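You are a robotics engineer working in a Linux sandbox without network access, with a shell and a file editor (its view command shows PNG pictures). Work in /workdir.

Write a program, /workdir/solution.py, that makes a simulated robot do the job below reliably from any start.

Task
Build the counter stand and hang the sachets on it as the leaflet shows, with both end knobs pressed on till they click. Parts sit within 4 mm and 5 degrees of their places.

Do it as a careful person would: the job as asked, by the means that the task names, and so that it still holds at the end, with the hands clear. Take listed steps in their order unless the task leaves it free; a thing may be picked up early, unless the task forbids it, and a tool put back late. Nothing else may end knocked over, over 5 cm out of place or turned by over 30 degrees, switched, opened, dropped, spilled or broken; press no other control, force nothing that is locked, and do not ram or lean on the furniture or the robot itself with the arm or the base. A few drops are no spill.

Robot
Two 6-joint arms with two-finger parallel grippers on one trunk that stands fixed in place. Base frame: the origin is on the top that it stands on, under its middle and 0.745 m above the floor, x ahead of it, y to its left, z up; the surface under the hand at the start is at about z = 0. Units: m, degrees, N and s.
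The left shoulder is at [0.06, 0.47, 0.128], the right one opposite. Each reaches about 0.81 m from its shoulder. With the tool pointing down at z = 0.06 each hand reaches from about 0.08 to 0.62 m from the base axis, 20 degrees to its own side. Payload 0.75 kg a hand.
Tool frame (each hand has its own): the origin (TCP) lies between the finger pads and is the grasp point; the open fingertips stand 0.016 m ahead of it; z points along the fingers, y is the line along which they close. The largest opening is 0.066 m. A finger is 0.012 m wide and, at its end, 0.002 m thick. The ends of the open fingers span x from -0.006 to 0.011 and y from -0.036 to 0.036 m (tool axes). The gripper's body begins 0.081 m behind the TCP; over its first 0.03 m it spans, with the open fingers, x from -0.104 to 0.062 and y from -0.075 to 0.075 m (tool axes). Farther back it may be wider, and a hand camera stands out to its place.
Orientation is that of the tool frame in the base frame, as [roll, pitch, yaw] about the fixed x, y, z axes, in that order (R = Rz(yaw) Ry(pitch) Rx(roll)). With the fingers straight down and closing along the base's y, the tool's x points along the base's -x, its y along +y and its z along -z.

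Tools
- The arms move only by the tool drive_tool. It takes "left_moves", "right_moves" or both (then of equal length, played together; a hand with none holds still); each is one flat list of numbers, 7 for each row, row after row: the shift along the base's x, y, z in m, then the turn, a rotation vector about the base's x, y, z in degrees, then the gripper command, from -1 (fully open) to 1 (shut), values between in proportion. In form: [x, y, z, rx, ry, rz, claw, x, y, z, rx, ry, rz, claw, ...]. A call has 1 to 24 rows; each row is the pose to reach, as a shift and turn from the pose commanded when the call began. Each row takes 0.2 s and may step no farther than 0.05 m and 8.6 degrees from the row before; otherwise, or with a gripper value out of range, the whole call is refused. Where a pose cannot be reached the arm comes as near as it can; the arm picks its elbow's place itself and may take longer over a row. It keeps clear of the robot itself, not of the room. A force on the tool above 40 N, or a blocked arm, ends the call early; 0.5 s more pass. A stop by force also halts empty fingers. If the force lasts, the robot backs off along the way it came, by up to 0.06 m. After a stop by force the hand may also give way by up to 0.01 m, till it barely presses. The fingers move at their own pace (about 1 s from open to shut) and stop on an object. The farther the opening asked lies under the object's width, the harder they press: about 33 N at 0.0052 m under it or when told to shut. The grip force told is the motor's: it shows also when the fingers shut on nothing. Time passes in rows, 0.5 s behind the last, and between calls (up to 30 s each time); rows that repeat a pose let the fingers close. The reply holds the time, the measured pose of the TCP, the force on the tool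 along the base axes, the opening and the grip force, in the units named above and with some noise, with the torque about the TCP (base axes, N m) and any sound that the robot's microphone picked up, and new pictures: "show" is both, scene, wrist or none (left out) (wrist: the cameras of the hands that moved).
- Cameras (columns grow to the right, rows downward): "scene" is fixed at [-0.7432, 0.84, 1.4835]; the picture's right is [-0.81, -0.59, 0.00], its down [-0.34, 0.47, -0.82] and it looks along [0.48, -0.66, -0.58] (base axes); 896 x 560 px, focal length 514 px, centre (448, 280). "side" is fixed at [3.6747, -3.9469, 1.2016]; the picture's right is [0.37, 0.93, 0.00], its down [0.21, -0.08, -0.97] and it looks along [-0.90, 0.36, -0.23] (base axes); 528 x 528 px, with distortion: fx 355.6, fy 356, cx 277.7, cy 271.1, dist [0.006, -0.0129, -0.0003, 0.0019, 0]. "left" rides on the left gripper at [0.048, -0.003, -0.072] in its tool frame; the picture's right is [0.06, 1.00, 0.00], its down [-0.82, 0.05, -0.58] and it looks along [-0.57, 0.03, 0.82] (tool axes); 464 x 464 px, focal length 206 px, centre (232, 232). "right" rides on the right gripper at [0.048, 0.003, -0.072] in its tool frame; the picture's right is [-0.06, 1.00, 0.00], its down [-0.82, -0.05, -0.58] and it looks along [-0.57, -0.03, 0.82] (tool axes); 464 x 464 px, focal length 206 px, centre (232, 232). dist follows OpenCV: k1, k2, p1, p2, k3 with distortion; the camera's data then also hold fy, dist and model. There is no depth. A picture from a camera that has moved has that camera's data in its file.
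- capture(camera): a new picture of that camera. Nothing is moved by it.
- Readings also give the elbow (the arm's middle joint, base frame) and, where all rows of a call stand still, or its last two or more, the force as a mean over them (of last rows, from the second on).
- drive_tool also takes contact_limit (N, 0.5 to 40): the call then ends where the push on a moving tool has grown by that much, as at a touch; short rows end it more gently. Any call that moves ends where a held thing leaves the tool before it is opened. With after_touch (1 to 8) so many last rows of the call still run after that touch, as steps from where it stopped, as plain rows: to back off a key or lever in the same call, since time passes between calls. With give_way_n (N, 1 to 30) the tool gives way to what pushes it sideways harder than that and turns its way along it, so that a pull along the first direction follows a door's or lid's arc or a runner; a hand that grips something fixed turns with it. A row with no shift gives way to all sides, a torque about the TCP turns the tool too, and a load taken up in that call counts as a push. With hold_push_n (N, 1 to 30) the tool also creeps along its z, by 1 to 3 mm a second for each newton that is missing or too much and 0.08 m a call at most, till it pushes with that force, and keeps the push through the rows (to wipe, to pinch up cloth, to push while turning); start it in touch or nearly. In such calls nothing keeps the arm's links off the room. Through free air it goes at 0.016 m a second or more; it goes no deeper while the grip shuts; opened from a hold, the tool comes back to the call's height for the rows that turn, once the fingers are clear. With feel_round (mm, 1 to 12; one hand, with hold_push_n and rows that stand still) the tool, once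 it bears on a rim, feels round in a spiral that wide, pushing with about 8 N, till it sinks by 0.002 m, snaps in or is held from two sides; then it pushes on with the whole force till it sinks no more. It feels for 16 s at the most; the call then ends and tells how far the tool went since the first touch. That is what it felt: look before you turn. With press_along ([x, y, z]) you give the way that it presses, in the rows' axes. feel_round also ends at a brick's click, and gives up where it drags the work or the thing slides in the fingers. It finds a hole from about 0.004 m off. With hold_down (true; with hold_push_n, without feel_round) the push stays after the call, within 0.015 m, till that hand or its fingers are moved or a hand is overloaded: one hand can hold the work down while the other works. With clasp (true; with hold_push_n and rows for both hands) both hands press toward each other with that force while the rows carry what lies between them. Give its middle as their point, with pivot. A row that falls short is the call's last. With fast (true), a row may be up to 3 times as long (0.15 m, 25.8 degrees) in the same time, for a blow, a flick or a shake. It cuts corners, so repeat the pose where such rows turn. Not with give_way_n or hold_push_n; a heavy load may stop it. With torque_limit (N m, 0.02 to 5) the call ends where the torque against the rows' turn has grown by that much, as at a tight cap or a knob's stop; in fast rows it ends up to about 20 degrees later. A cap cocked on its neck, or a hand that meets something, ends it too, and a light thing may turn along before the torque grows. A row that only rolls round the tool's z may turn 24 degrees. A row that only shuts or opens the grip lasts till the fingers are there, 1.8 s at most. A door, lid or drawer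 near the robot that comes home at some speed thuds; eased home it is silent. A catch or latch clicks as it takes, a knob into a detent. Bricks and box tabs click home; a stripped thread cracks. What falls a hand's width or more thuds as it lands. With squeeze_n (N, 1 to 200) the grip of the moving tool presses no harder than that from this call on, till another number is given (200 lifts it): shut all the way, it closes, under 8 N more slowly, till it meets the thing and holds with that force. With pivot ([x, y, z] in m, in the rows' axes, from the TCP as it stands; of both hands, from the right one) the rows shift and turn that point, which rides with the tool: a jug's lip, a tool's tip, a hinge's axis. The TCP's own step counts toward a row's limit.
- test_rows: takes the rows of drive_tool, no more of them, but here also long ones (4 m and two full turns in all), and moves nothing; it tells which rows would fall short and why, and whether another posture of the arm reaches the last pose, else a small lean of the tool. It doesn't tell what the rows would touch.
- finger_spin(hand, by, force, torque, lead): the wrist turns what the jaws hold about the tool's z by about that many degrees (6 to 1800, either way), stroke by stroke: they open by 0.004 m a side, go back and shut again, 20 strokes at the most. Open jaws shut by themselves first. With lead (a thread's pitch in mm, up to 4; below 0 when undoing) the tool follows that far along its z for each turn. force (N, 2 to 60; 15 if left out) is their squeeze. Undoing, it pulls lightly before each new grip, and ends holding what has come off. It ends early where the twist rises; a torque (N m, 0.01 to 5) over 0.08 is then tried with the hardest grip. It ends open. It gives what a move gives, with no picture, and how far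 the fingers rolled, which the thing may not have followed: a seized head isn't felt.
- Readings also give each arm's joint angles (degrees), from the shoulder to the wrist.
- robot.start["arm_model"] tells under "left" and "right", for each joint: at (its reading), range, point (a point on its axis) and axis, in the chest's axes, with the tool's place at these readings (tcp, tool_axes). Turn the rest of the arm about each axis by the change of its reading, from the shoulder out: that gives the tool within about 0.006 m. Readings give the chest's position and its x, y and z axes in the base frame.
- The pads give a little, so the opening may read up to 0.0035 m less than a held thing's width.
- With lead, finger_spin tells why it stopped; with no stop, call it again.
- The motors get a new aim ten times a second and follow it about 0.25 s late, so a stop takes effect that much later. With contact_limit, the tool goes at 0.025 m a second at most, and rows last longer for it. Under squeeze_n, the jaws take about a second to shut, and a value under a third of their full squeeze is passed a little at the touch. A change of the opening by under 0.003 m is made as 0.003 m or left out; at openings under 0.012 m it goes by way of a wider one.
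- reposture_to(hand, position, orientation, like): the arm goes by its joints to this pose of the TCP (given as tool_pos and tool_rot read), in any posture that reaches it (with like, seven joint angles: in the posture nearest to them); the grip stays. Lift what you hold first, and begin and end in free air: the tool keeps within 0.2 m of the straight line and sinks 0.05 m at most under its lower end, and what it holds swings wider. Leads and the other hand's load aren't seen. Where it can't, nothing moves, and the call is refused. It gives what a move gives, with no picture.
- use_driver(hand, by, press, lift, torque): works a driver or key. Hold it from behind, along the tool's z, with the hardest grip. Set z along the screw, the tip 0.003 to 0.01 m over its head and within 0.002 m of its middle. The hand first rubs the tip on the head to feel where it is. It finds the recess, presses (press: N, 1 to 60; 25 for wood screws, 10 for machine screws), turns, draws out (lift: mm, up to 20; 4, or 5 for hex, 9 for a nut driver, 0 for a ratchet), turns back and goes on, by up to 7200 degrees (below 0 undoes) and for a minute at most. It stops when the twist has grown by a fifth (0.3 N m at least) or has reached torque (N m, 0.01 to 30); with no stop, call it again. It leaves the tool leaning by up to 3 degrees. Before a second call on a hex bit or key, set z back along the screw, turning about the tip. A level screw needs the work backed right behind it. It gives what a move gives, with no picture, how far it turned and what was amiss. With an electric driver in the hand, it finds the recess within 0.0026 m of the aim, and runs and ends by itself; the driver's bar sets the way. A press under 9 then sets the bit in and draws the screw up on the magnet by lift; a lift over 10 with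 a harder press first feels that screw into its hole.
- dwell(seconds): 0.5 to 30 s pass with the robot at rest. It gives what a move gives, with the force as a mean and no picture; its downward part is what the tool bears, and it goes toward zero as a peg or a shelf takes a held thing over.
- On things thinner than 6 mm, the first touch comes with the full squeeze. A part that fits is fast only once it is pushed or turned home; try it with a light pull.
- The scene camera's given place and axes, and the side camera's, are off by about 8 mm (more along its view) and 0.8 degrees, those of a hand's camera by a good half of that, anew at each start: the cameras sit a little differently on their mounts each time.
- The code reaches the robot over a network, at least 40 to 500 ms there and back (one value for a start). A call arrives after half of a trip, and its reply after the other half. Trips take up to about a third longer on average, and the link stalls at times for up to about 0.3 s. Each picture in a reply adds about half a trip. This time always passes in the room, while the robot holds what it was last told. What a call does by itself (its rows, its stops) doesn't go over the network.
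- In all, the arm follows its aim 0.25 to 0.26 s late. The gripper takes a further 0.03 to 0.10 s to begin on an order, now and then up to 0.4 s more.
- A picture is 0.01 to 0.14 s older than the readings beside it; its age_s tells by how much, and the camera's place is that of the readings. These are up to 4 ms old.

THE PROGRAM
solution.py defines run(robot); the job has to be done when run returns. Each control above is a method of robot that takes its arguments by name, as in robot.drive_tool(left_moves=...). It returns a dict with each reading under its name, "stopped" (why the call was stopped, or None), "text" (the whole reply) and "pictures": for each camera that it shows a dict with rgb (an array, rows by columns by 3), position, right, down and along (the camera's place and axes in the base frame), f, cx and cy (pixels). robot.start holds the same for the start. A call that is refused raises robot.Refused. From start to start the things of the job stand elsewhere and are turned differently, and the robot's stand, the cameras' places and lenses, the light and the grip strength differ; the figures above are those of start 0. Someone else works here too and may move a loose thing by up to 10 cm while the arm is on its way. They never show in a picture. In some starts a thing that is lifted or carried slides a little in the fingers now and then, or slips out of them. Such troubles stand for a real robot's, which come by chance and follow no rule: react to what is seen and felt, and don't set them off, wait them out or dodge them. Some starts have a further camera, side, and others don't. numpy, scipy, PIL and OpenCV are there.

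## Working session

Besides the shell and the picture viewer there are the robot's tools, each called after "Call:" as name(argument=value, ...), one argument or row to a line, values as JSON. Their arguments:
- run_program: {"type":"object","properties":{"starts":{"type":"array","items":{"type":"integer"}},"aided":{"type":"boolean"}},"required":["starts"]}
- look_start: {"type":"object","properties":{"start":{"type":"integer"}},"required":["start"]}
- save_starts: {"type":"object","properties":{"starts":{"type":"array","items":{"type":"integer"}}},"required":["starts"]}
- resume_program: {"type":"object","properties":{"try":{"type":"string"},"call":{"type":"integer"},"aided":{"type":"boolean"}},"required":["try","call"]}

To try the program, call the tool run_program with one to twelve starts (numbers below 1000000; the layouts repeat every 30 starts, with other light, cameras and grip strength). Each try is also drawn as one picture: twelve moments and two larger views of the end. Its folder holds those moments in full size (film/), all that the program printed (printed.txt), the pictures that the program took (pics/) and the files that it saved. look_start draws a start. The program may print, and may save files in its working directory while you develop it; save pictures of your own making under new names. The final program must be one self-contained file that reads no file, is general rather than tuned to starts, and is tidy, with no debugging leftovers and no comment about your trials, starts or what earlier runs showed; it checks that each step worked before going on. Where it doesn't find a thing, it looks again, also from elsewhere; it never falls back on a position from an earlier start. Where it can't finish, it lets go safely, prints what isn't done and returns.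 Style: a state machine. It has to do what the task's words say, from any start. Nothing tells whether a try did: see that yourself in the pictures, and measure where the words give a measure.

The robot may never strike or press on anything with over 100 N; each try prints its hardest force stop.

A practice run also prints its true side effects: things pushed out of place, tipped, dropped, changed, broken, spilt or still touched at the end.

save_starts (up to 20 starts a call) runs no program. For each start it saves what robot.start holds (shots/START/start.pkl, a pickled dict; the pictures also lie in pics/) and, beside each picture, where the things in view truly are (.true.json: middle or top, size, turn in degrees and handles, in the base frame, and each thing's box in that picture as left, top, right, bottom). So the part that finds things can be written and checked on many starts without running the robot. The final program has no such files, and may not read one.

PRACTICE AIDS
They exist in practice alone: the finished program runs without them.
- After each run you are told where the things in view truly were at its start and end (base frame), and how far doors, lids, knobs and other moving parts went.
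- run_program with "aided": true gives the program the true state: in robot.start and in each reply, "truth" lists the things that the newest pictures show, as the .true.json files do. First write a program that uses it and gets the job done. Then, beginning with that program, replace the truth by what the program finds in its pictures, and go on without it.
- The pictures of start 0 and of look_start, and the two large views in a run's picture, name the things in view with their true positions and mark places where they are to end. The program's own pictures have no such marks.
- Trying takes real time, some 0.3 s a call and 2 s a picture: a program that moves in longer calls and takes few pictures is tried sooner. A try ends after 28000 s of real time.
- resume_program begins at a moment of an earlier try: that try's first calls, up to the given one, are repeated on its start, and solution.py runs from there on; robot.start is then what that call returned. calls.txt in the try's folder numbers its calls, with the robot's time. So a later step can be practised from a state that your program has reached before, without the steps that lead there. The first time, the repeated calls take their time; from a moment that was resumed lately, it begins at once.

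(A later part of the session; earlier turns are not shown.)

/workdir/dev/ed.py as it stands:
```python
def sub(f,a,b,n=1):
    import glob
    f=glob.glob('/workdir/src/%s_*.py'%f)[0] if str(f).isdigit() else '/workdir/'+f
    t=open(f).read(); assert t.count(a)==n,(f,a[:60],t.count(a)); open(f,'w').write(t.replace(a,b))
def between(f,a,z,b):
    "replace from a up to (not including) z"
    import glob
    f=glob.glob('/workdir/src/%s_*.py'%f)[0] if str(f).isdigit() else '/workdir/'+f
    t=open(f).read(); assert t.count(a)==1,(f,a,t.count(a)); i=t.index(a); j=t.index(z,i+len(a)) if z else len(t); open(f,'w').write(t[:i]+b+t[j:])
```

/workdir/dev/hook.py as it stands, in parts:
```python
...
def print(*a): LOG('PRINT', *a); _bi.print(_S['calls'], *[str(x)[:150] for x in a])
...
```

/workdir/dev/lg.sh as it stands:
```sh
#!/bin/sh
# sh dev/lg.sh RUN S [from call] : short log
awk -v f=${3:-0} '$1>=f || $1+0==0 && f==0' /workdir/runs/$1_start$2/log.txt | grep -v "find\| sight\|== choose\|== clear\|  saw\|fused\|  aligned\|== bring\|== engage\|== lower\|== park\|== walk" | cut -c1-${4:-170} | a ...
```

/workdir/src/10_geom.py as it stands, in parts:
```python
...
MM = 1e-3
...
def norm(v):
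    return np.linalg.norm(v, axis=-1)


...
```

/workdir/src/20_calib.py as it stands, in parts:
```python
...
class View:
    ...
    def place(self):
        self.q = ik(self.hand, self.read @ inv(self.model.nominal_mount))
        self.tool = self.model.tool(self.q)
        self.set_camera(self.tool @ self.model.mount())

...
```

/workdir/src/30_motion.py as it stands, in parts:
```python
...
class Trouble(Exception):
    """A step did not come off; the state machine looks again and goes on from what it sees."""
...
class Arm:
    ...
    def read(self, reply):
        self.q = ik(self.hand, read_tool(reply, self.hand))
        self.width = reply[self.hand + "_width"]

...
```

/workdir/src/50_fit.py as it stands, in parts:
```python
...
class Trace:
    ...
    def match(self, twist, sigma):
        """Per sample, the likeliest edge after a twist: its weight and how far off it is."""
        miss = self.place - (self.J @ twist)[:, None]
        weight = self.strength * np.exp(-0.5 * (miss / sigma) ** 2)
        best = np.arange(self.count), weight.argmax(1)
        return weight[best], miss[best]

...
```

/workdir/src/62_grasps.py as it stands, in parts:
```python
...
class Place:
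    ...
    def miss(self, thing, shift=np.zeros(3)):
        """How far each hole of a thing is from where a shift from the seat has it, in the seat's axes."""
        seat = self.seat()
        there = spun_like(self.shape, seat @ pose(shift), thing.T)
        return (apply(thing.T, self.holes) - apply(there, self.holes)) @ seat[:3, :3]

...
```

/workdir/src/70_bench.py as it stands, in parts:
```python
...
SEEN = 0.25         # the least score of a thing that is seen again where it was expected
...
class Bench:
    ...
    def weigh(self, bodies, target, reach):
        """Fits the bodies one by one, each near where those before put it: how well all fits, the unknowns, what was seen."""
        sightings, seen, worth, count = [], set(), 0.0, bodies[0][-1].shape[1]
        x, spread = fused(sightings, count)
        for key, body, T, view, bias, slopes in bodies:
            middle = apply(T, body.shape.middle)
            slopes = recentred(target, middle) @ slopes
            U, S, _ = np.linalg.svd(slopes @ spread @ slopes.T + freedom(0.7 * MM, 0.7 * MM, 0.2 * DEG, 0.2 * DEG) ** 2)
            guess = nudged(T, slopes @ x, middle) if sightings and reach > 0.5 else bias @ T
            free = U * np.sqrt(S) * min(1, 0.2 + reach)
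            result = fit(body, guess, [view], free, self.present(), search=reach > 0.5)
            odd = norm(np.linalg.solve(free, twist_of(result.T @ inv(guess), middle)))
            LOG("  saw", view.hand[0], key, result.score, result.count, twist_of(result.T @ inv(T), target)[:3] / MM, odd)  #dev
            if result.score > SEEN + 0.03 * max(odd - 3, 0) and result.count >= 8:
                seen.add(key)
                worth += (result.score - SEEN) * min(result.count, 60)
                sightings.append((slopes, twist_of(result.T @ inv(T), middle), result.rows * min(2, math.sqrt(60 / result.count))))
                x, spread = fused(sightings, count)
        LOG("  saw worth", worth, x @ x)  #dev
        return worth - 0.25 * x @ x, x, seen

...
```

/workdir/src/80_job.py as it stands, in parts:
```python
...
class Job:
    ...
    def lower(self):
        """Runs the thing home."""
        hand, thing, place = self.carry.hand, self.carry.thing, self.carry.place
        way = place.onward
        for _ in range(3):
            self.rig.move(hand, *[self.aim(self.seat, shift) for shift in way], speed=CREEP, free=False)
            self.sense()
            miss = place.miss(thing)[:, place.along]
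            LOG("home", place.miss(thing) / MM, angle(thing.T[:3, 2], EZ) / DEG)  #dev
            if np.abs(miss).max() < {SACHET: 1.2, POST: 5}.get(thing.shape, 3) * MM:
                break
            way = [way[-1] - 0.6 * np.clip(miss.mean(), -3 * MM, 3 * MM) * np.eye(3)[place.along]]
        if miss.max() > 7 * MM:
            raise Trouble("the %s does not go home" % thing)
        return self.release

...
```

```bash
cd /workdir && sh dev/lg.sh 024 11 320 | cut -c1-420 | grep -v "== recover\|== release\|== search" | head -70
```

```text
321 606 inspect step 4, blue sachet True [-0.7 1.4 0.0] 2.84
321 606 inspect step 4, purple sachet True [-1.0 -1.0 0.3] 2.09
321 606 == pick left chrome post step 5, chrome post lean 15 cost 0.10 328 grip 9.00 9.00 [-0.5 0.7 0.2];
329 622 REPLY drive_tool stopped in row 5 (left hand): the held thing left the tool; the commanded pose is now the measured one
329 622 PRINT Trouble: the move was stopped: stopped in row 5 (left hand): the held thing left the tool; the commanded pose is now the measured one
340 647 == pick left chrome post step 5, chrome post lean 15 cost 0.10 348 grip 9.00 9.00 [0.7 0.5 -0.8]; p [1.4 0.1 -2.1] 0.16; p [0.3 -0.0 -0.4] 0.24; 365 entry [-0.4 0.7 1.0] 0.20; 368 home [-0.5 0.5 1.9] 0.39;
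370 696 == check 372 left [-0.1 0.1 1.8] 0.38;
372 696 == pick right chrome post step 5, chrome post lean 90 cost 0.57 382 grip 0.00 17.40 [-7.4 -9.8 44.3];
384 719 PRINT Trouble: the fingers did not close on the chrome post
395 747 == pick right chrome post step 5, chrome post lean 90 cost 0.58 405 grip 0.00 17.40 [-5.8 -5.7 36.5];
407 772 PRINT Trouble: the fingers did not close on the chrome post
419 801 == pick right chrome post step 5, chrome post lean 75 cost 0.80 429 grip 0.00 17.40 [0.7 -11.7 50.4];
431 827 PRINT Trouble: the fingers did not close on the chrome post
442 853 == pick right chrome post step 5, chrome post lean 75 cost 0.75 452 grip 0.00 17.40 [-8.5 -12.8 57.8];
454 879 PRINT Trouble: the fingers did not close on the chrome post
466 906 == pick right chrome post step 5, chrome post lean 90 cost 0.89 477 grip 16.50 17.40 [-1.8 -1.1 17.5]; p [0.4 -0.4 0.3] 0.50; 494 entry [-0.1 -1.6 -0.3] 0.14; 497 home [0.5 -1.5 0.6] 0.10;
499 965 == check 501 left [0.1 -1.8 -0.3] 0.19;
501 965 == pick left red rail step 6, red rail lean 40 cost 1.01 508 grip 29.70 30.00 [-0.4 -1.6 -0.1]; p [-0.2 0.8 -2.2 1.1 0.8 -2.2] 0.05; p [-0.0 0.2 -2.8 -0.7 0.2 -3.5] 0.17; p [0.1 -0.3 -1.4 -0.3 -0.3 -2.5] 0.34; p [0.6 -0.0 -1.2 1.0 -0.0 -1.9] 0.18; 532 entry [-0.5 -0.7 -3.2 -0.9 -0.7 -4.8] 0.46; 535 entry [-0.1 0.2 -1.5 0.5 0.2 -1.9] 0.20; 538 home [-0.1 -0.3 -0.2 0.6 -0.3 0.1] 0.57;
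540 1016 == check 542 left [0.8 0.2 -0.4 0.4 0.2 -0.0] 0.49;
542 1016 == pick left orange sachet [76.0 -176.0] lean 24 cost 3.23 548 grip 1.70 3.00 [-0.0 -1.1 1.0];
556 1047 parked at [76.1 -177.6 -0.1]
559 1051 == pick left blue sachet step 7, blue sachet lean 24 cost 1.66 566 grip 1.70 3.00 [-0.8 -0.4 0.2]; p [-0.6 -0.8 -1.0] 0.14; 581 entry [-0.4 -0.2 0.5] 0.10; 584 home [0.4 -0.7 0.2] 0.83;
586 1095 == check 588 left [1.6 -0.2 1.5] 0.56;
588 1095 == pick left purple sachet step 7, purple sachet lean 12 cost 1.45 594 grip 1.70 3.00 [-0.4 -0.1 -0.4]; p [0.0 -1.1 -0.9] 1.16; 615 entry [1.7 0.4 -1.2] 1.35; 620 home [1.2 1.3 -11.4] 12.09;
622 1139 == check
628 1139 PRINT Trouble: the purple sachet is not seen on the stand
637 1164 == pick left purple sachet [100.0 48.0] lean 45 cost 3.97 644 grip 41.70 44.00 [0.1 -0.3 0.5];
651 1199 parked at [99.0 48.5 -3.4]
654 1203 == pick right purple sachet step 7, purple sachet lean 12 cost 1.33 661 grip 1.70 3.00 [-0.2 0.2 0.4]; p [-0.1 0.4 1.6] 0.07; p [-0.8 -0.1 -0.8] 0.28; 678 entry [-0.9 1.0 -1.3] 0.24; 681 home [-0.4 -0.4 -0.1] 0.28;
683 1251 == check 685 left [0.1 -0.8 -0.8] 0.64;
685 1251 == pick right green sachet step 7, green sachet lean 0 cost 1.07 692 grip 1.40 3.00 [-0.3 -0.2 -0.6]; p [0.7 0.7 -0.8] 0.10; 707 entry [0.2 -0.0 -0.4] 0.12; 710 home [-0.2 -0.8 0.7] 0.43;
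712 1295 == check 714 left [-0.8 -0.6 0.3] 2.48;
714 1295 == pick right orange sachet step 7, orange sachet lean 0 cost 1.01 721 grip 1.40 3.00 [0.2 0.4 1.2]; p [0.4 -0.3 0.0] 0.10; 736 entry [-0.8 -0.1 0.3] 0.35; 739 home [-0.1 -0.4 -0.1] 0.22;
741 1343 == check 743 left [-1.3 -0.2 1.5] 1.00;
743 1343 == inspect
746 1347 inspect step 7, purple sachet True [1.5 1.0 -2.1] 1.42
746 1347 inspect step 7, blue sachet True [1.9 0.6 0.2] 3.07
749 1352 inspect step 7, green sachet True [-1.0 -2.4 0.8] 4.39
749 1352 PRINT The green sachet is not in its place any more.
749 1352 inspect step 7, orange sachet True [-1.7 -0.3 1.5] 1.18
749 1352 == pick right green sachet step 7, green sachet lean 12 cost 2.07 755 grip 1.70 3.00 [-0.8 -0.5 0.3]; p [0.3 0.8 0.2] 0.52; 770 entry [-0.1 1.0 0.1] 0.83; 773 home [-0.7 -0.4 -1.9] 0.61;
775 1394 == check 777 left [-1.7 -0.1 -0.7] 0.70;
777 1394 == inspect
780 1400 inspect step 7, purple sachet True [-0.3 0.3 -0.5] 2.38
780 1400 inspect step 7, blue sachet True [2.1 -0.3 1.1] 4.76
780 1400 PRINT The blue sachet is not in its place any more.
783 1404 inspect step 7, green sachet True [-2.1 -4.2 -0.6] 3.58
783 1404 inspect step 7, orange sachet True [-1.8 0.2 1.3] 1.31
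783 1404 == pick right blue sachet step 7, blue sachet lean 12 cost 2.30 793 grip 1.40 3.00 [-1.0 -0.6 -0.8]; p [-1.2 0.0 0.1] 0.63; 807 entry [-1.3 -0.2 0.1] 0.62; 810 home [-2.4 -0.1 -0.3] 0.75; 813 home [0.2 -0.3 -0.1] 0.29;
815 1455 == check 817 left [0.7 -0.5 -0.2] 0.57;
817 1455 == inspect
820 1460 inspect step 7, purple sachet True [-0.6 -0.1 -0.6] 1.99
820 1460 inspect step 7, blue sachet True [0.2 0.4 -0.1] 2.58
823 1465 inspect step 7, green sachet True [-1.7 -4.2 -0.8] 3.86
823 1465 inspect step 7, orange sachet True [-1.4 -0.8 1.3] 2.24
823 1465 == pick right yellow header step 8, yellow header lean 15 cost 0.24 829 grip 3.10 3.00 [-0.2 -0.7 0.3]; p [0.1 0.6 -0.1 -1.4 0.6 -0.1] 0.03; p [0.4 1.1 0.8 -0.3 1.1 -0.8] 0.53; p [-0.4 0.8 0.5 0.5 0.8 0.1] 0.12; 851 entry [-0.1 0.1 2.9 0.3 0.2 5.9] 0.81; p [-0.4 -0.2 -0.4 -0.4 -0.2 -1.2] 0.21; 860 entry [-0.4 -0.5 -0.5 -0.4 -0.5 -0.6] 0.07; 863 home [-0.4 0.0 1.1 -0.2 0.0 0.4] 0.37;
865 1525 == check 867 left [-0.8 -0.5 0.6 -0.4 -0.5 0.5] 0.16;
867 1525 == pick left gold knob step 9, gold knob lean 15 cost 0.17 873 grip 18.80 20.00 [-0.1 -0.6 0.2]; p [0.1 0.6 -1.4] 0.26; 890 entry [0.3 -0.4 1.7] 0.45;
890 1565 == press
895 1574 REPLY drive_tool heard: snap
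895 1574 push 10 [0.5 1.3 -2.2] 12.00
900 1581 == check
900 1581 == pick right gold knob step 9, gold knob lean 0 cost 0.07 909 grip 19.00 20.00 [0.8 0.3 0.5]; p [-0.4 -1.6 1.6] 0.20; p [0.6 -0.1 -0.2] 0.15; 928 entry [-0.4 -0.5 0.9] 0.40;
928 1630 == press
933 1640 push 10 [-0.1 -0.3 -0.7] 12.30
934 1642 push 16 [-0.1 -0.3 -0.9] 12.30
935 1644 push 21 [-0.2 -0.4 -1.0] 12.30
936 1646 REPLY drive_tool heard: snap
936 1646 push 25 [-0.7 0.2 -2.0] 12.30
```

View /workdir/runs/024_start11/film.png

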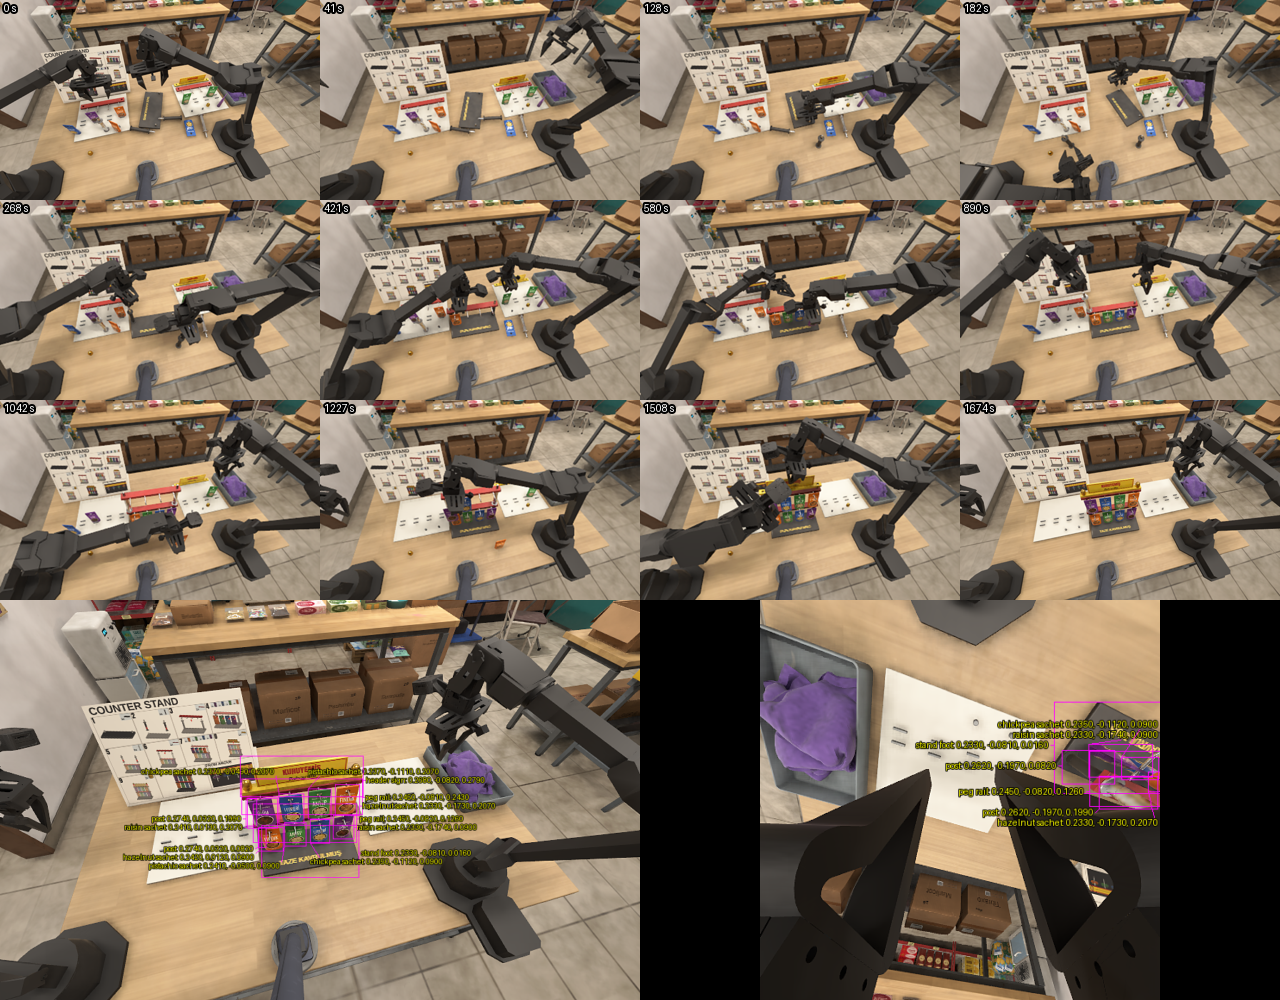

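```bash
cd /workdir && grep "knob" runs/024_start6/log.txt | grep -v saw | head -24 | cut -c1-150; python dev/sh.py 024_11 612 615 620 -z 0.07
```

```text
15 48 find gold knob 0.63 [338.0 -518.0 20.9] 3.33
15 48 find gold knob 0.60 [217.2 317.1 9.3] 88.23
280 602 sight gold knob 0.02 27 0.00 [0.5 0.1 0.1] 1.22
280 602 find gold knob 0.43 [341.9 -558.0 21.9] 1.39
679 1346 == pick left gold knob [108.0 16.0] lean 45 cost 3.22
682 1357 sight gold knob 0.72 32 0.90 [-0.0 -0.8 0.1] 83.95
684 1360 sight gold knob 0.67 36 0.91 [-0.1 -0.1 0.2] 83.89
691 1371 PRINT Trouble: the fingers did not close on the gold knob
702 1398 find gold knob 0.57 [217.6 320.4 10.1] 98.95
702 1398 == pick left gold knob [108.0 52.0] lean 60 cost 4.08
705 1409 sight gold knob 0.85 32 0.89 [-0.1 -0.1 -0.0] 98.93
707 1412 sight gold knob 0.76 33 0.90 [0.1 -0.1 -0.3] 99.06
714 1425 PRINT Trouble: the fingers did not close on the gold knob
725 1451 find gold knob 0.61 [217.9 324.3 9.9] 89.09
725 1451 == pick left gold knob [108.0 16.0] lean 45 cost 3.48
728 1460 sight gold knob 0.73 31 0.89 [-0.2 -0.6 -0.1] 89.12
730 1463 sight gold knob 0.72 32 0.86 [-0.1 -0.2 -0.6] 89.35
737 1474 PRINT Trouble: the fingers did not close on the gold knob
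749 1502 find gold knob 0.58 [217.6 323.6 10.2] 95.87
749 1502 == pick left gold knob [108.0 52.0] lean 60 cost 4.03
752 1513 sight gold knob 0.82 31 0.89 [-0.1 0.0 -0.2] 96.25
754 1516 sight gold knob 0.68 33 0.91 [0.0 -0.1 -0.4] 96.66
761 1527 PRINT Trouble: the fingers did not close on the gold knob
772 1553 find gold knob 0.24 [217.8 331.0 17.3] 4.95Traceback (most recent call last):
  File "/workdir/dev/sh.py", line 27, in <module>
    D=shot(r,a)
  File "/workdir/dev/sh.py", line 10, in shot
    def shot(r,c): return _U(open(f'{rundir(r)}/s/{c}.pkl','rb')).load()
                             ~~~~^^^^^^^^^^^^^^^^^^^^^^^^^^^^^^^
FileNotFoundError: [Errno 2] No such file or directory: '/workdir/runs/024_start11/s/612.pkl'
```

View /workdir/v/a.png

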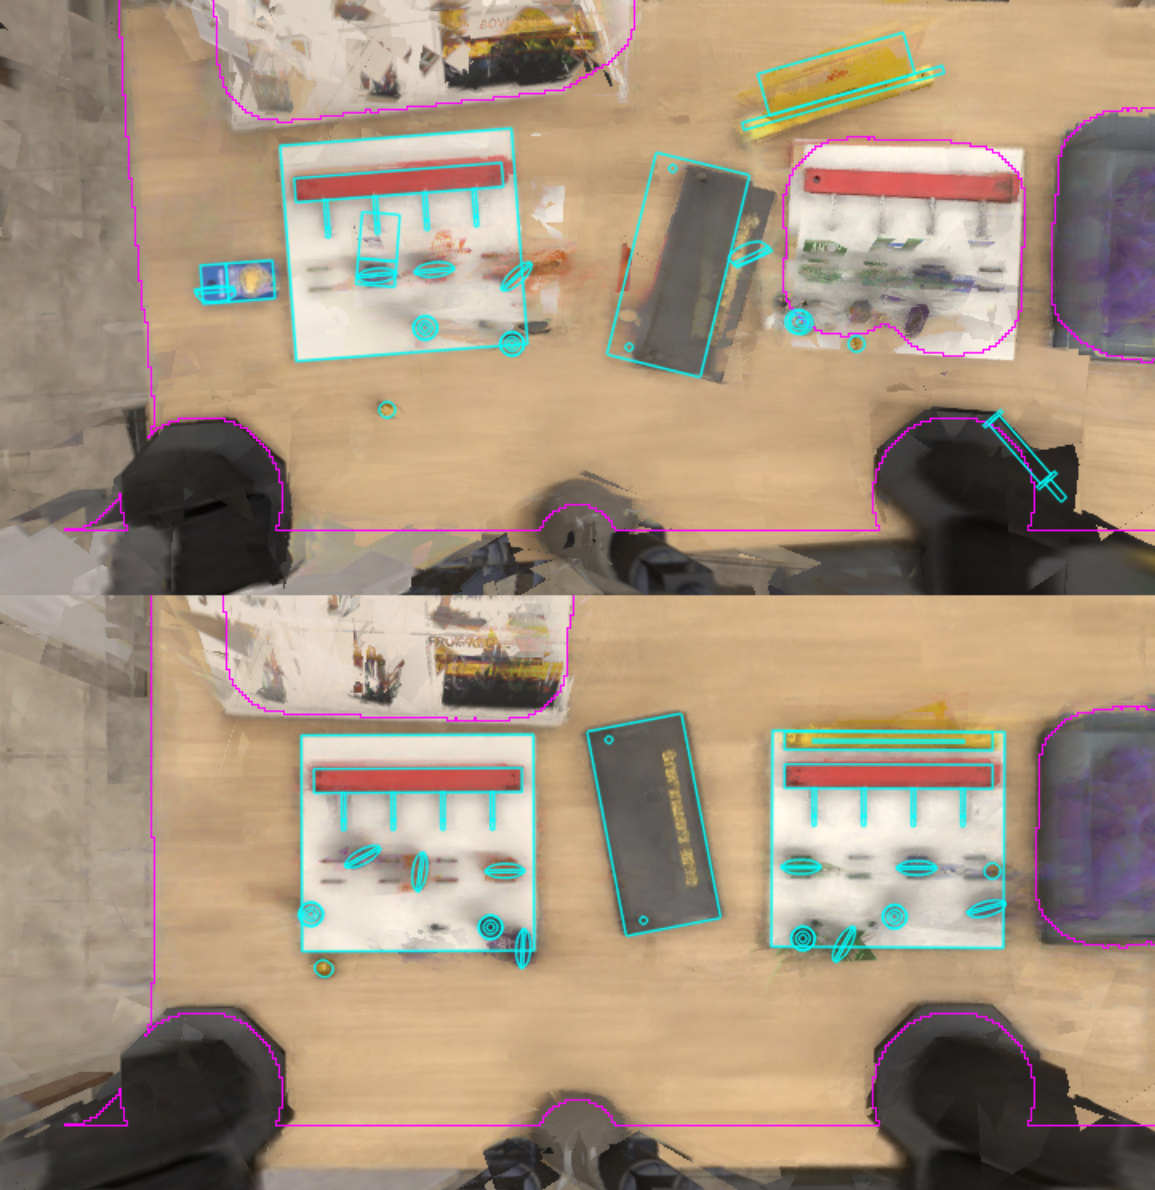

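```bash
cd /workdir && ls runs/024_start11/s | sort -n | awk '$1+0>594 && $1+0<630' | xargs; awk '$1>=612 && $1<=622' runs/024_start11/log.txt | grep -v "saw worth" | cut -c1-170 | head -30; python dev/sh.py 024_11 615 620 -z 0.09
```

```text
596.pkl 601.pkl 603.pkl 605.pkl 608.pkl 610.pkl 613.pkl 615.pkl 618.pkl 620.pkl 624.pkl 626.pkl 628.pkl
613 1129   saw l stand 0.54 146 [0.3 0.3 -0.8] 0.40
613 1129   saw r stand 0.57 47 [-0.3 -0.8 -0.3] 0.38
613 1129   saw l red rail 0.42 8 [0.3 0.7 -1.0] 0.55
613 1129   saw r red rail 0.68 59 [-0.4 -0.5 0.1] 0.62
613 1129   saw r purple sachet 0.08 55 [-0.8 -1.1 0.6] 0.07
613 1129   saw l purple sachet 0.25 18 [0.2 -0.0 0.0] 0.45
613 1129   aligned stand [0.0 -0.1 0.0] left [0.2 0.5 -0.9] right [-0.2 -0.8 0.1] red rail [-0.1 0.4 0.0] purple sachet [0.0 0.0 0.0]
615 1129   saw l stand 0.56 145 [0.6 0.2 -0.9] 0.25
615 1129   saw r stand 0.56 46 [0.2 -0.7 -0.6] 0.86
615 1129   saw l red rail 0.00 0 [0.5 0.2 -0.7] 0.00
615 1129   saw r red rail 0.70 58 [0.0 -0.8 0.1] 0.57
615 1129   saw r purple sachet 0.10 57 [0.1 -2.7 2.6] 2.07
615 1129   saw l purple sachet 0.33 16 [0.1 -1.0 0.4] 0.57
615 1129   saw l purple sachet 0.33 16 [0.1 -1.0 0.4] 0.57
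615 1129   saw r purple sachet 0.19 60 [-3.4 -2.9 -9.2] 3.32
615 1129   saw r red rail 0.66 58 [0.0 -0.8 0.2] 0.39
615 1129   saw l red rail 0.00 0 [-0.1 -0.6 0.2] 0.00
615 1129   saw r stand 0.58 47 [0.0 -0.8 -0.3] 0.50
615 1129   saw l stand 0.54 147 [0.7 0.2 -0.9] 1.26
615 1129   aligned stand [0.2 -0.2 0.0] left [0.3 0.4 -0.6] right [-0.3 -0.5 -0.1] red rail [0.1 -0.0 0.3] purple sachet [-0.0 -1.1 -0.0]
615 1129 entry [1.7 0.4 -1.2] 1.35
615 1129 == lower
618 1134   saw l stand 0.56 134 [0.3 0.5 -0.8] 0.46
618 1134   saw r stand 0.54 52 [-0.1 -0.6 -0.1] 0.51
618 1134   saw l red rail 0.64 8 [0.9 1.0 -0.5] 1.58
618 1134   saw r red rail 0.68 59 [-0.2 -0.6 -0.4] 0.45
618 1134   saw r purple sachet 0.08 55 [-0.5 -1.2 0.5] 0.49
618 1134   saw l purple sachet 0.20 17 [0.1 0.0 -0.0] 0.33
618 1134   aligned stand [0.0 -0.0 0.0] left [0.5 0.8 -0.1] right [-0.3 -0.8 -0.3] red rail [0.6 0.2 -0.2] purple sachet [0.0 0.0 0.0]
620 1134   saw l stand 0.55 133 [0.4 0.4 -0.9] 0.59
```

View /workdir/v/a.png

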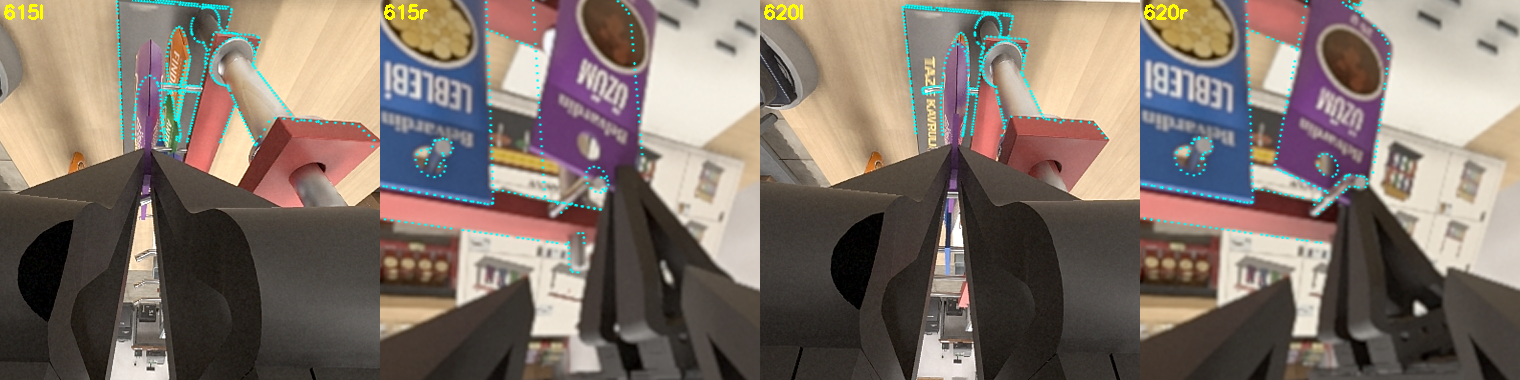

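```bash
cd /workdir && cat > /tmp/e.py <<'E'
import glob,re,collections,numpy as np
out=collections.defaultdict(list)
for f in sorted(glob.glob('/workdir/runs/02[34]*/log.txt')):
    cur=None; acc=[]; state=''
    for l in open(f):
        m=re.match(r'(\d+) \d+ == (\w+)(?: \w+ (\w+ \w+))?',l)
        if m:
            state=m[2]
            if m[2]=='pick': cur=m[3]
        m=re.match(r'(\d+) \d+ +saw (\w) (\w+ \w+) ([\d.]+) (\d+) ',l)
        if m and m[3]==cur: acc.append((m[2],float(m[4]),int(m[5])))
        if ' aligned' in l:
            if acc and state in('bring','engage','lower','check'):
                w=max(sum(s*c for h,s,c in a)/max(1,sum(c for h,s,c in a)) for a in ([acc[:2],acc[2:]] if len(acc)==4 else [acc]))
                if any(s>.25 and c>=8 for h,s,c in acc): out[cur.split()[1] if 'post' not in cur else cur].append((round(w,2),f.split('/')[3][2:],l.split()[0],state))
            acc=[]
for k,v in out.items(): print(k,len(v),np.percentile([x[0] for x in v],[1,5,50]).round(2),[x for x in sorted(v) if x[0]<.27][:14])
E
python /tmp/e.py
```

```text
black post 249 [0.32 0.39 0.51] []
rail 282 [0.2  0.23 0.66] [(0.17, '3_start10', '517', 'engage'), (0.17, '3_start10', '616', 'engage'), (0.17, '3_start10', '649', 'engage'), (0.21, '3_start10', '641', 'engage'), (0.21, '3_start10', '721', 'engage'), (0.21, '3_start10', '745', 'engage'), (0.21, '3_start10', '757', 'engage'), (0.22, '3_start10', '547', 'engage'), (0.22, '3_start10', '559', 'engage'), (0.22, '3_start10', '604', 'engage'), (0.22, '3_start10', '664', 'engage'), (0.22, '3_start10', '709', 'engage'), (0.22, '3_start10', '715', 'engage'), (0.22, '3_start10', '718', 'engage')]
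sachet 556 [0.28 0.38 0.56] [(0.18, '4_start11', '610', 'engage'), (0.22, '4_start11', '615', 'engage'), (0.26, '4_start11', '228', 'engage'), (0.26, '4_start11', '231', 'lower'), (0.26, '4_start11', '311', 'lower')]
chrome post 185 [0.34 0.38 0.51] []
header 81 [0.63 0.66 0.74] []
knob 138 [0.2  0.26 0.52] [(0.18, '3_start19', '837', 'engage'), (0.19, '3_start19', '810', 'engage'), (0.22, '4_start3', '806', 'engage'), (0.24, '4_start8', '677', 'engage'), (0.25, '4_start11', '922', 'engage'), (0.25, '4_start3', '803', 'engage'), (0.26, '3_start19', '798', 'engage'), (0.26, '4_start11', '925', 'engage')]
```

```bash
cd /workdir && python - <<'E'
exec(open('dev/ed.py').read())
sub(70,'''sightings, seen, worth, count = [], set(), 0.0, bodies[0][-1].shape[1]''','''sightings, seen, merit, worth, count = [], set(), {}, 0.0, bodies[0][-1].shape[1]''')
sub(70,'''            if result.score > SEEN + 0.03 * max(odd - 3, 0)''','''            merit[key] = merit.get(key, 0) + (result.score - SEEN) * result.count
            if result.score > SEEN + 0.03 * max(odd - 3, 0)''')
sub(70,'''        return worth - 0.25 * x @ x, x, seen''','''        return worth - 0.25 * x @ x, x, {key for key in seen if merit[key] > 0}''')
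sub(80,'''        if miss.max() > 7 * MM:
            raise Trouble("the %s does not go home" % thing)''','''        if norm(place.miss(thing)).max() > 7 * MM:
            raise Trouble("the %s does not go home" % thing)''')
E
sh dev/lg.sh 024 3 110 | cut -c1-300 | head -12;  sh dev/lg.sh 024 8 40 | cut -c1-300 | head -12; sh dev/lg.sh 024 4 90 | cut -c1-900 | head -12;
```

```text
111 263 parked at [104.9 -223.4 -0.7] 120 grip 9.60 9.00 [0.1 1.1 -1.2];
123 294 REPLY drive_tool stopped in row 20 (left hand): the held thing left the tool; the commanded pose is now the measured one
123 294 PRINT Trouble: the move was stopped: stopped in row 20 (left hand): the held thing left the tool; the commanded pose is now the measured one
126 298 foot [315.5 -3.8] -150.40 planned [280.5 -34.7] -180.00 138 grip 0.00 9.00 [1.6 2.3 3.6];
140 326 PRINT Trouble: the fingers did not close on the grey foot
140 326 == recover
140 326 == search 157 grip 9.60 9.00 [0.5 0.4 0.6];
162 381 foot [293.0 -33.3] -179.08 planned [282.7 -23.9] -180.00
162 381 == pick left black post step 2, black post lean 0 cost 0.00 169 grip 8.90 9.00 [-0.4 0.3 0.8]; p [0.2 -2.3 1.6] 0.24; p [0.8 -1.8 2.0] 0.18; p [-0.8 1.1 -1.8] 0.22; p [-0.4 0.1 -0.6] 0.22; 194 entry [-0.5 -0.2 -0.9] 0.52; 197 home [-0.4 -0.5 1.7] 0.34;
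197 428 == release
199 432 == check 201 left [-0.6 0.3 1.2] 0.24;

43 138 parked at [99.6 -215.9 -1.2] 55 grip 9.80 9.00 [1.1 -0.1 1.1];
57 170 REPLY drive_tool stopped in row 19 (left hand): the held thing left the tool; the commanded pose is now the measured one
57 170 PRINT Trouble: the move was stopped: stopped in row 19 (left hand): the held thing left the tool; the commanded pose is now the measured one
60 174 foot [325.4 12.4] -139.78 planned [274.6 -27.1] -180.00 70 grip 0.00 9.00 [-0.6 -0.7 1.4];
72 196 PRINT Trouble: the fingers did not close on the grey foot
72 196 == recover
72 196 == search 89 grip 9.80 9.00 [0.1 0.6 0.6];
94 254 foot [284.1 -33.4] -179.55 planned [272.9 -21.7] 180.00
94 254 == pick left black post step 2, black post lean 60 cost 0.37 100 grip 16.80 17.40 [-0.5 -0.1 0.2]; p [0.2 -1.0 0.8] 0.15; p [0.3 0.3 0.2] 0.16; 119 entry [0.5 -0.3 2.6] 0.30; 122 home [0.3 0.0 1.5] 0.39;
122 302 == release
124 307 == check 126 left [-0.0 0.1 1.1] 0.26;
 p [0.8 0.8 -0.6] 0.27; p [0.4 1.1 -0.4] 0.22; p [0.2 0.5 -0.1] 0.12; 105 entry [-0.6 -0.8 6.9] 0.54; p [0.4 0.3 -0.5] 0.52; 114 entry [-0.6 0.9 6.5] 0.14; p [-0.8 -0.4 1.5] 0.06; 123 entry [-0.2 -1.3 6.8] 0.60; p [-0.5 -1.7 2.1] 0.28; p [0.1 0.0 1.1] 0.20; 135 entry [0.6 3.5 6.6] 0.67; p [-0.4 -0.1 0.4] 0.25; 144 entry [-1.7 0.3 7.9] 0.69; p [0.7 2.4 -0.5] 0.13; p [-0.3 0.7 0.0] 0.02; 156 entry [3.1 -0.5 8.0] 0.47;
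159 273 PRINT Trouble: the black post does not go on
159 273 == recover p [-1.1 -0.1 2.0] 0.30; p [0.9 -0.5 -0.6] 0.08; p [0.7 -1.0 -0.3] 0.21; p [0.4 0.2 0.6] 0.12; 183 entry [-0.4 -0.6 -1.2] 0.63; 186 home [0.0 -0.2 0.9] 0.71;
186 302 == release
188 306 == check 190 left [-0.5 -1.2 0.6] 0.60;
190 306 == pick left black post step 2, black post lean 0 cost 0.00
193 316 PRINT Trouble: the black post is not where it was
193 316 == recover
193 316 == search
202 336 == pick left black post step 2, black post lean 0 cost 0.00 209 grip 8.80 9.00 [0.7 -0.1 1.0]; p [0.1 1.1 -1.3] 0.13; p [-0.3 -0.3 -0.1] 0.16; 227 entry [1.1 -3.8 7.8] 0.26; p [0.6 -2.3 1.1] 0.25; p [1.4 0.3 -1.3] 0.18; p [1.7 -2.5 0.4] 0.69; p [-0.9 1.5 -0.5] 0.24; 245 entry [-0.0 0.4 0.5] 0.28; 248 home [-0.3 -0.2 1.5] 0.81;
248 386 == release
250 390 == check 252 left [-0.5 0.0 1.1] 0.28;
```

```bash
cd /workdir && ls runs/024_start4/s | sort -n | awk '$1+0>85 && $1+0<190' | xargs; awk '$1>=100 && $1<=105' runs/024_start4/log.txt | grep -v "saw worth" | cut -c1-170 | head -20; python dev/sh.py 024_4 102 105 111 114 180 183 -z 0.035
```

```text
91.pkl 93.pkl 96.pkl 99.pkl 102.pkl 105.pkl 108.pkl 111.pkl 114.pkl 117.pkl 120.pkl 123.pkl 126.pkl 129.pkl 132.pkl 135.pkl 138.pkl 141.pkl 144.pkl 147.pkl 150.pkl 153.pkl 156.pkl 159.pkl 161.pkl 166.pkl 168.pkl 171.pkl 174.pkl 177.pkl 180.pkl 183.pkl 186.pkl
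102 232   saw r stand 0.91 46 [-0.2 -0.2 -0.5] 0.20
102 232   saw l stand 0.93 73 [0.2 -0.1 0.0] 0.18
102 232   saw l black post 0.81 32 [0.4 0.1 0.5] 0.12
102 232   saw r black post 0.17 32 [-0.1 0.1 0.0] 0.27
102 232   aligned stand [0.0 -0.0 0.0] right [-0.1 -0.2 -0.5] left [0.2 -0.1 0.0] black post [0.1 0.0 -0.0]
102 232 poised [0.2 0.5 -0.1] 0.12
105 235   saw r stand 0.94 46 [-0.2 -0.1 -0.5] 0.14
105 235   saw l stand 0.95 68 [0.3 -0.0 0.0] 0.19
105 235   saw l black post 0.67 32 [-1.2 -1.8 0.8] 2.32
105 235   saw r black post 0.16 32 [-0.1 0.0 -0.0] 0.29
105 235   aligned stand [0.0 -0.0 0.0] right [-0.2 -0.1 -0.5] left [0.2 -0.0 0.1] black post [-1.8 -2.6 0.2]
105 235 entry [-0.6 -0.8 6.9] 0.54
```

View /workdir/v/a.png

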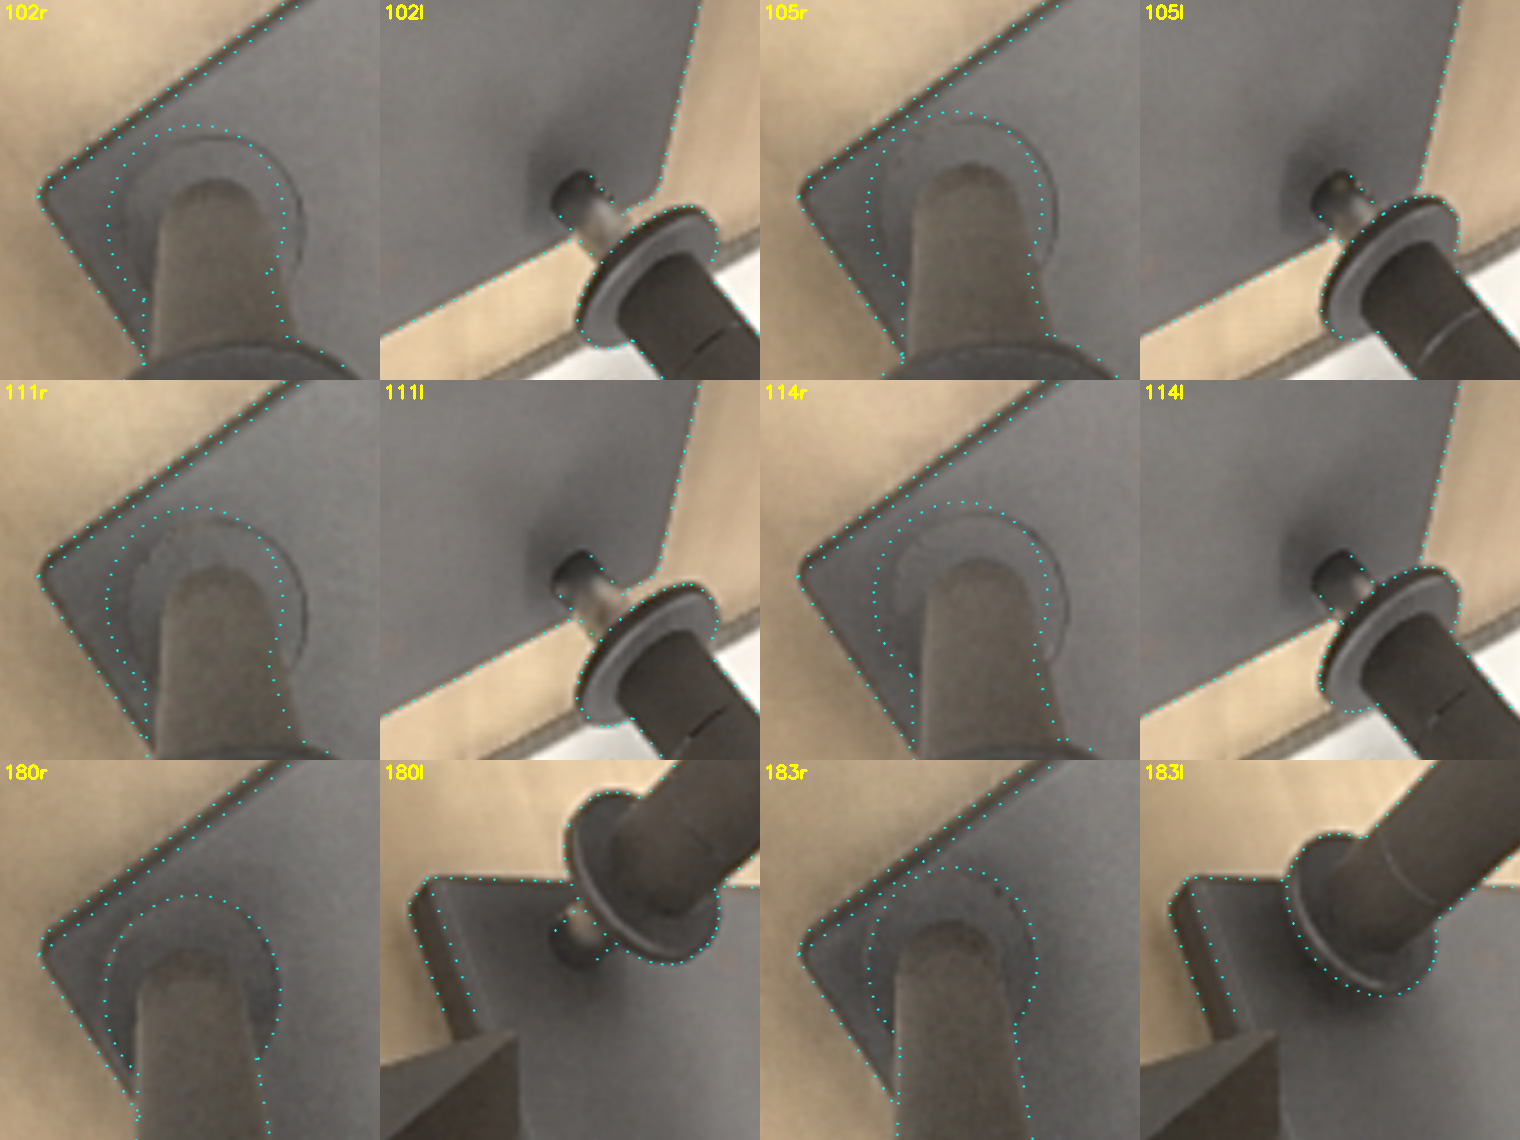

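```bash
cd /workdir && awk '$1>=78 && $1<=99' runs/024_start4/log.txt | grep -v "saw worth\|saw . stand" | cut -c1-170 | head -40; ls runs/024_start4/s | sort -n | awk '$1+0>75 && $1+0<95' | xargs;  python dev/sh.py 024_4 $(ls runs/024_start4/s | sort -n | awk '$1+0>83 && $1+0<95 {print $1+0}') -z 0.06
```

```text
78 202 sight black post 0.74 61 0.97 [-0.1 0.1 -0.2] 0.24
80 204 sight black post 0.70 63 0.97 [0.4 0.2 -0.2] 0.23
83 209 grip 8.80 9.00 [0.4 0.5 -0.5]
85 211 sight black post 0.86 30 0.97 [-0.2 -0.5 0.4] 0.45
85 211 == bring
91 228   saw l black post 0.79 27 [1.0 -1.0 0.2] 0.39
91 228   saw r black post 0.26 33 [1.9 -3.7 -0.8] 1.62
91 228   saw r black post 0.27 37 [1.3 -6.6 0.7] 2.18
91 228   saw l black post 0.77 26 [3.2 -5.7 -1.0] 1.07
91 228   aligned stand [0.1 -0.0 0.0] right [-0.3 0.0 -0.0] left [0.3 -0.0 0.2] black post [2.0 -3.7 -0.9]
93 228   saw l black post 0.78 27 [0.8 0.2 0.2] 0.28
93 228   saw r black post 0.28 35 [0.5 -0.5 -0.2] 0.67
93 228   saw r black post 0.30 36 [0.1 -2.5 0.2] 1.21
93 228   saw l black post 0.76 26 [1.5 -2.2 -0.4] 0.82
93 228   aligned stand [0.0 0.0 0.0] right [-0.3 0.0 -0.2] left [0.3 -0.0 0.0] black post [0.5 -0.5 -0.2]
93 228 == engage
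96 229   saw l black post 0.80 32 [0.6 -0.0 0.1] 0.21
96 229   saw r black post 0.18 32 [-0.1 0.0 0.0] 0.15
96 229   aligned stand [0.0 -0.0 0.0] right [-0.1 -0.1 -0.4] left [0.2 -0.0 0.1] black post [0.1 0.3 -0.1]
96 229 poised [0.8 0.8 -0.6] 0.27
99 231   saw l black post 0.79 32 [0.4 0.2 0.4] 0.16
99 231   saw r black post 0.15 31 [-0.1 0.1 0.0] 0.26
99 231   aligned stand [0.0 -0.1 0.0] right [-0.2 -0.2 -0.4] left [0.2 -0.1 0.1] black post [0.1 -0.0 -0.0]
99 231 poised [0.4 1.1 -0.4] 0.22
76.pkl 78.pkl 80.pkl 85.pkl 91.pkl 93.pkl
```

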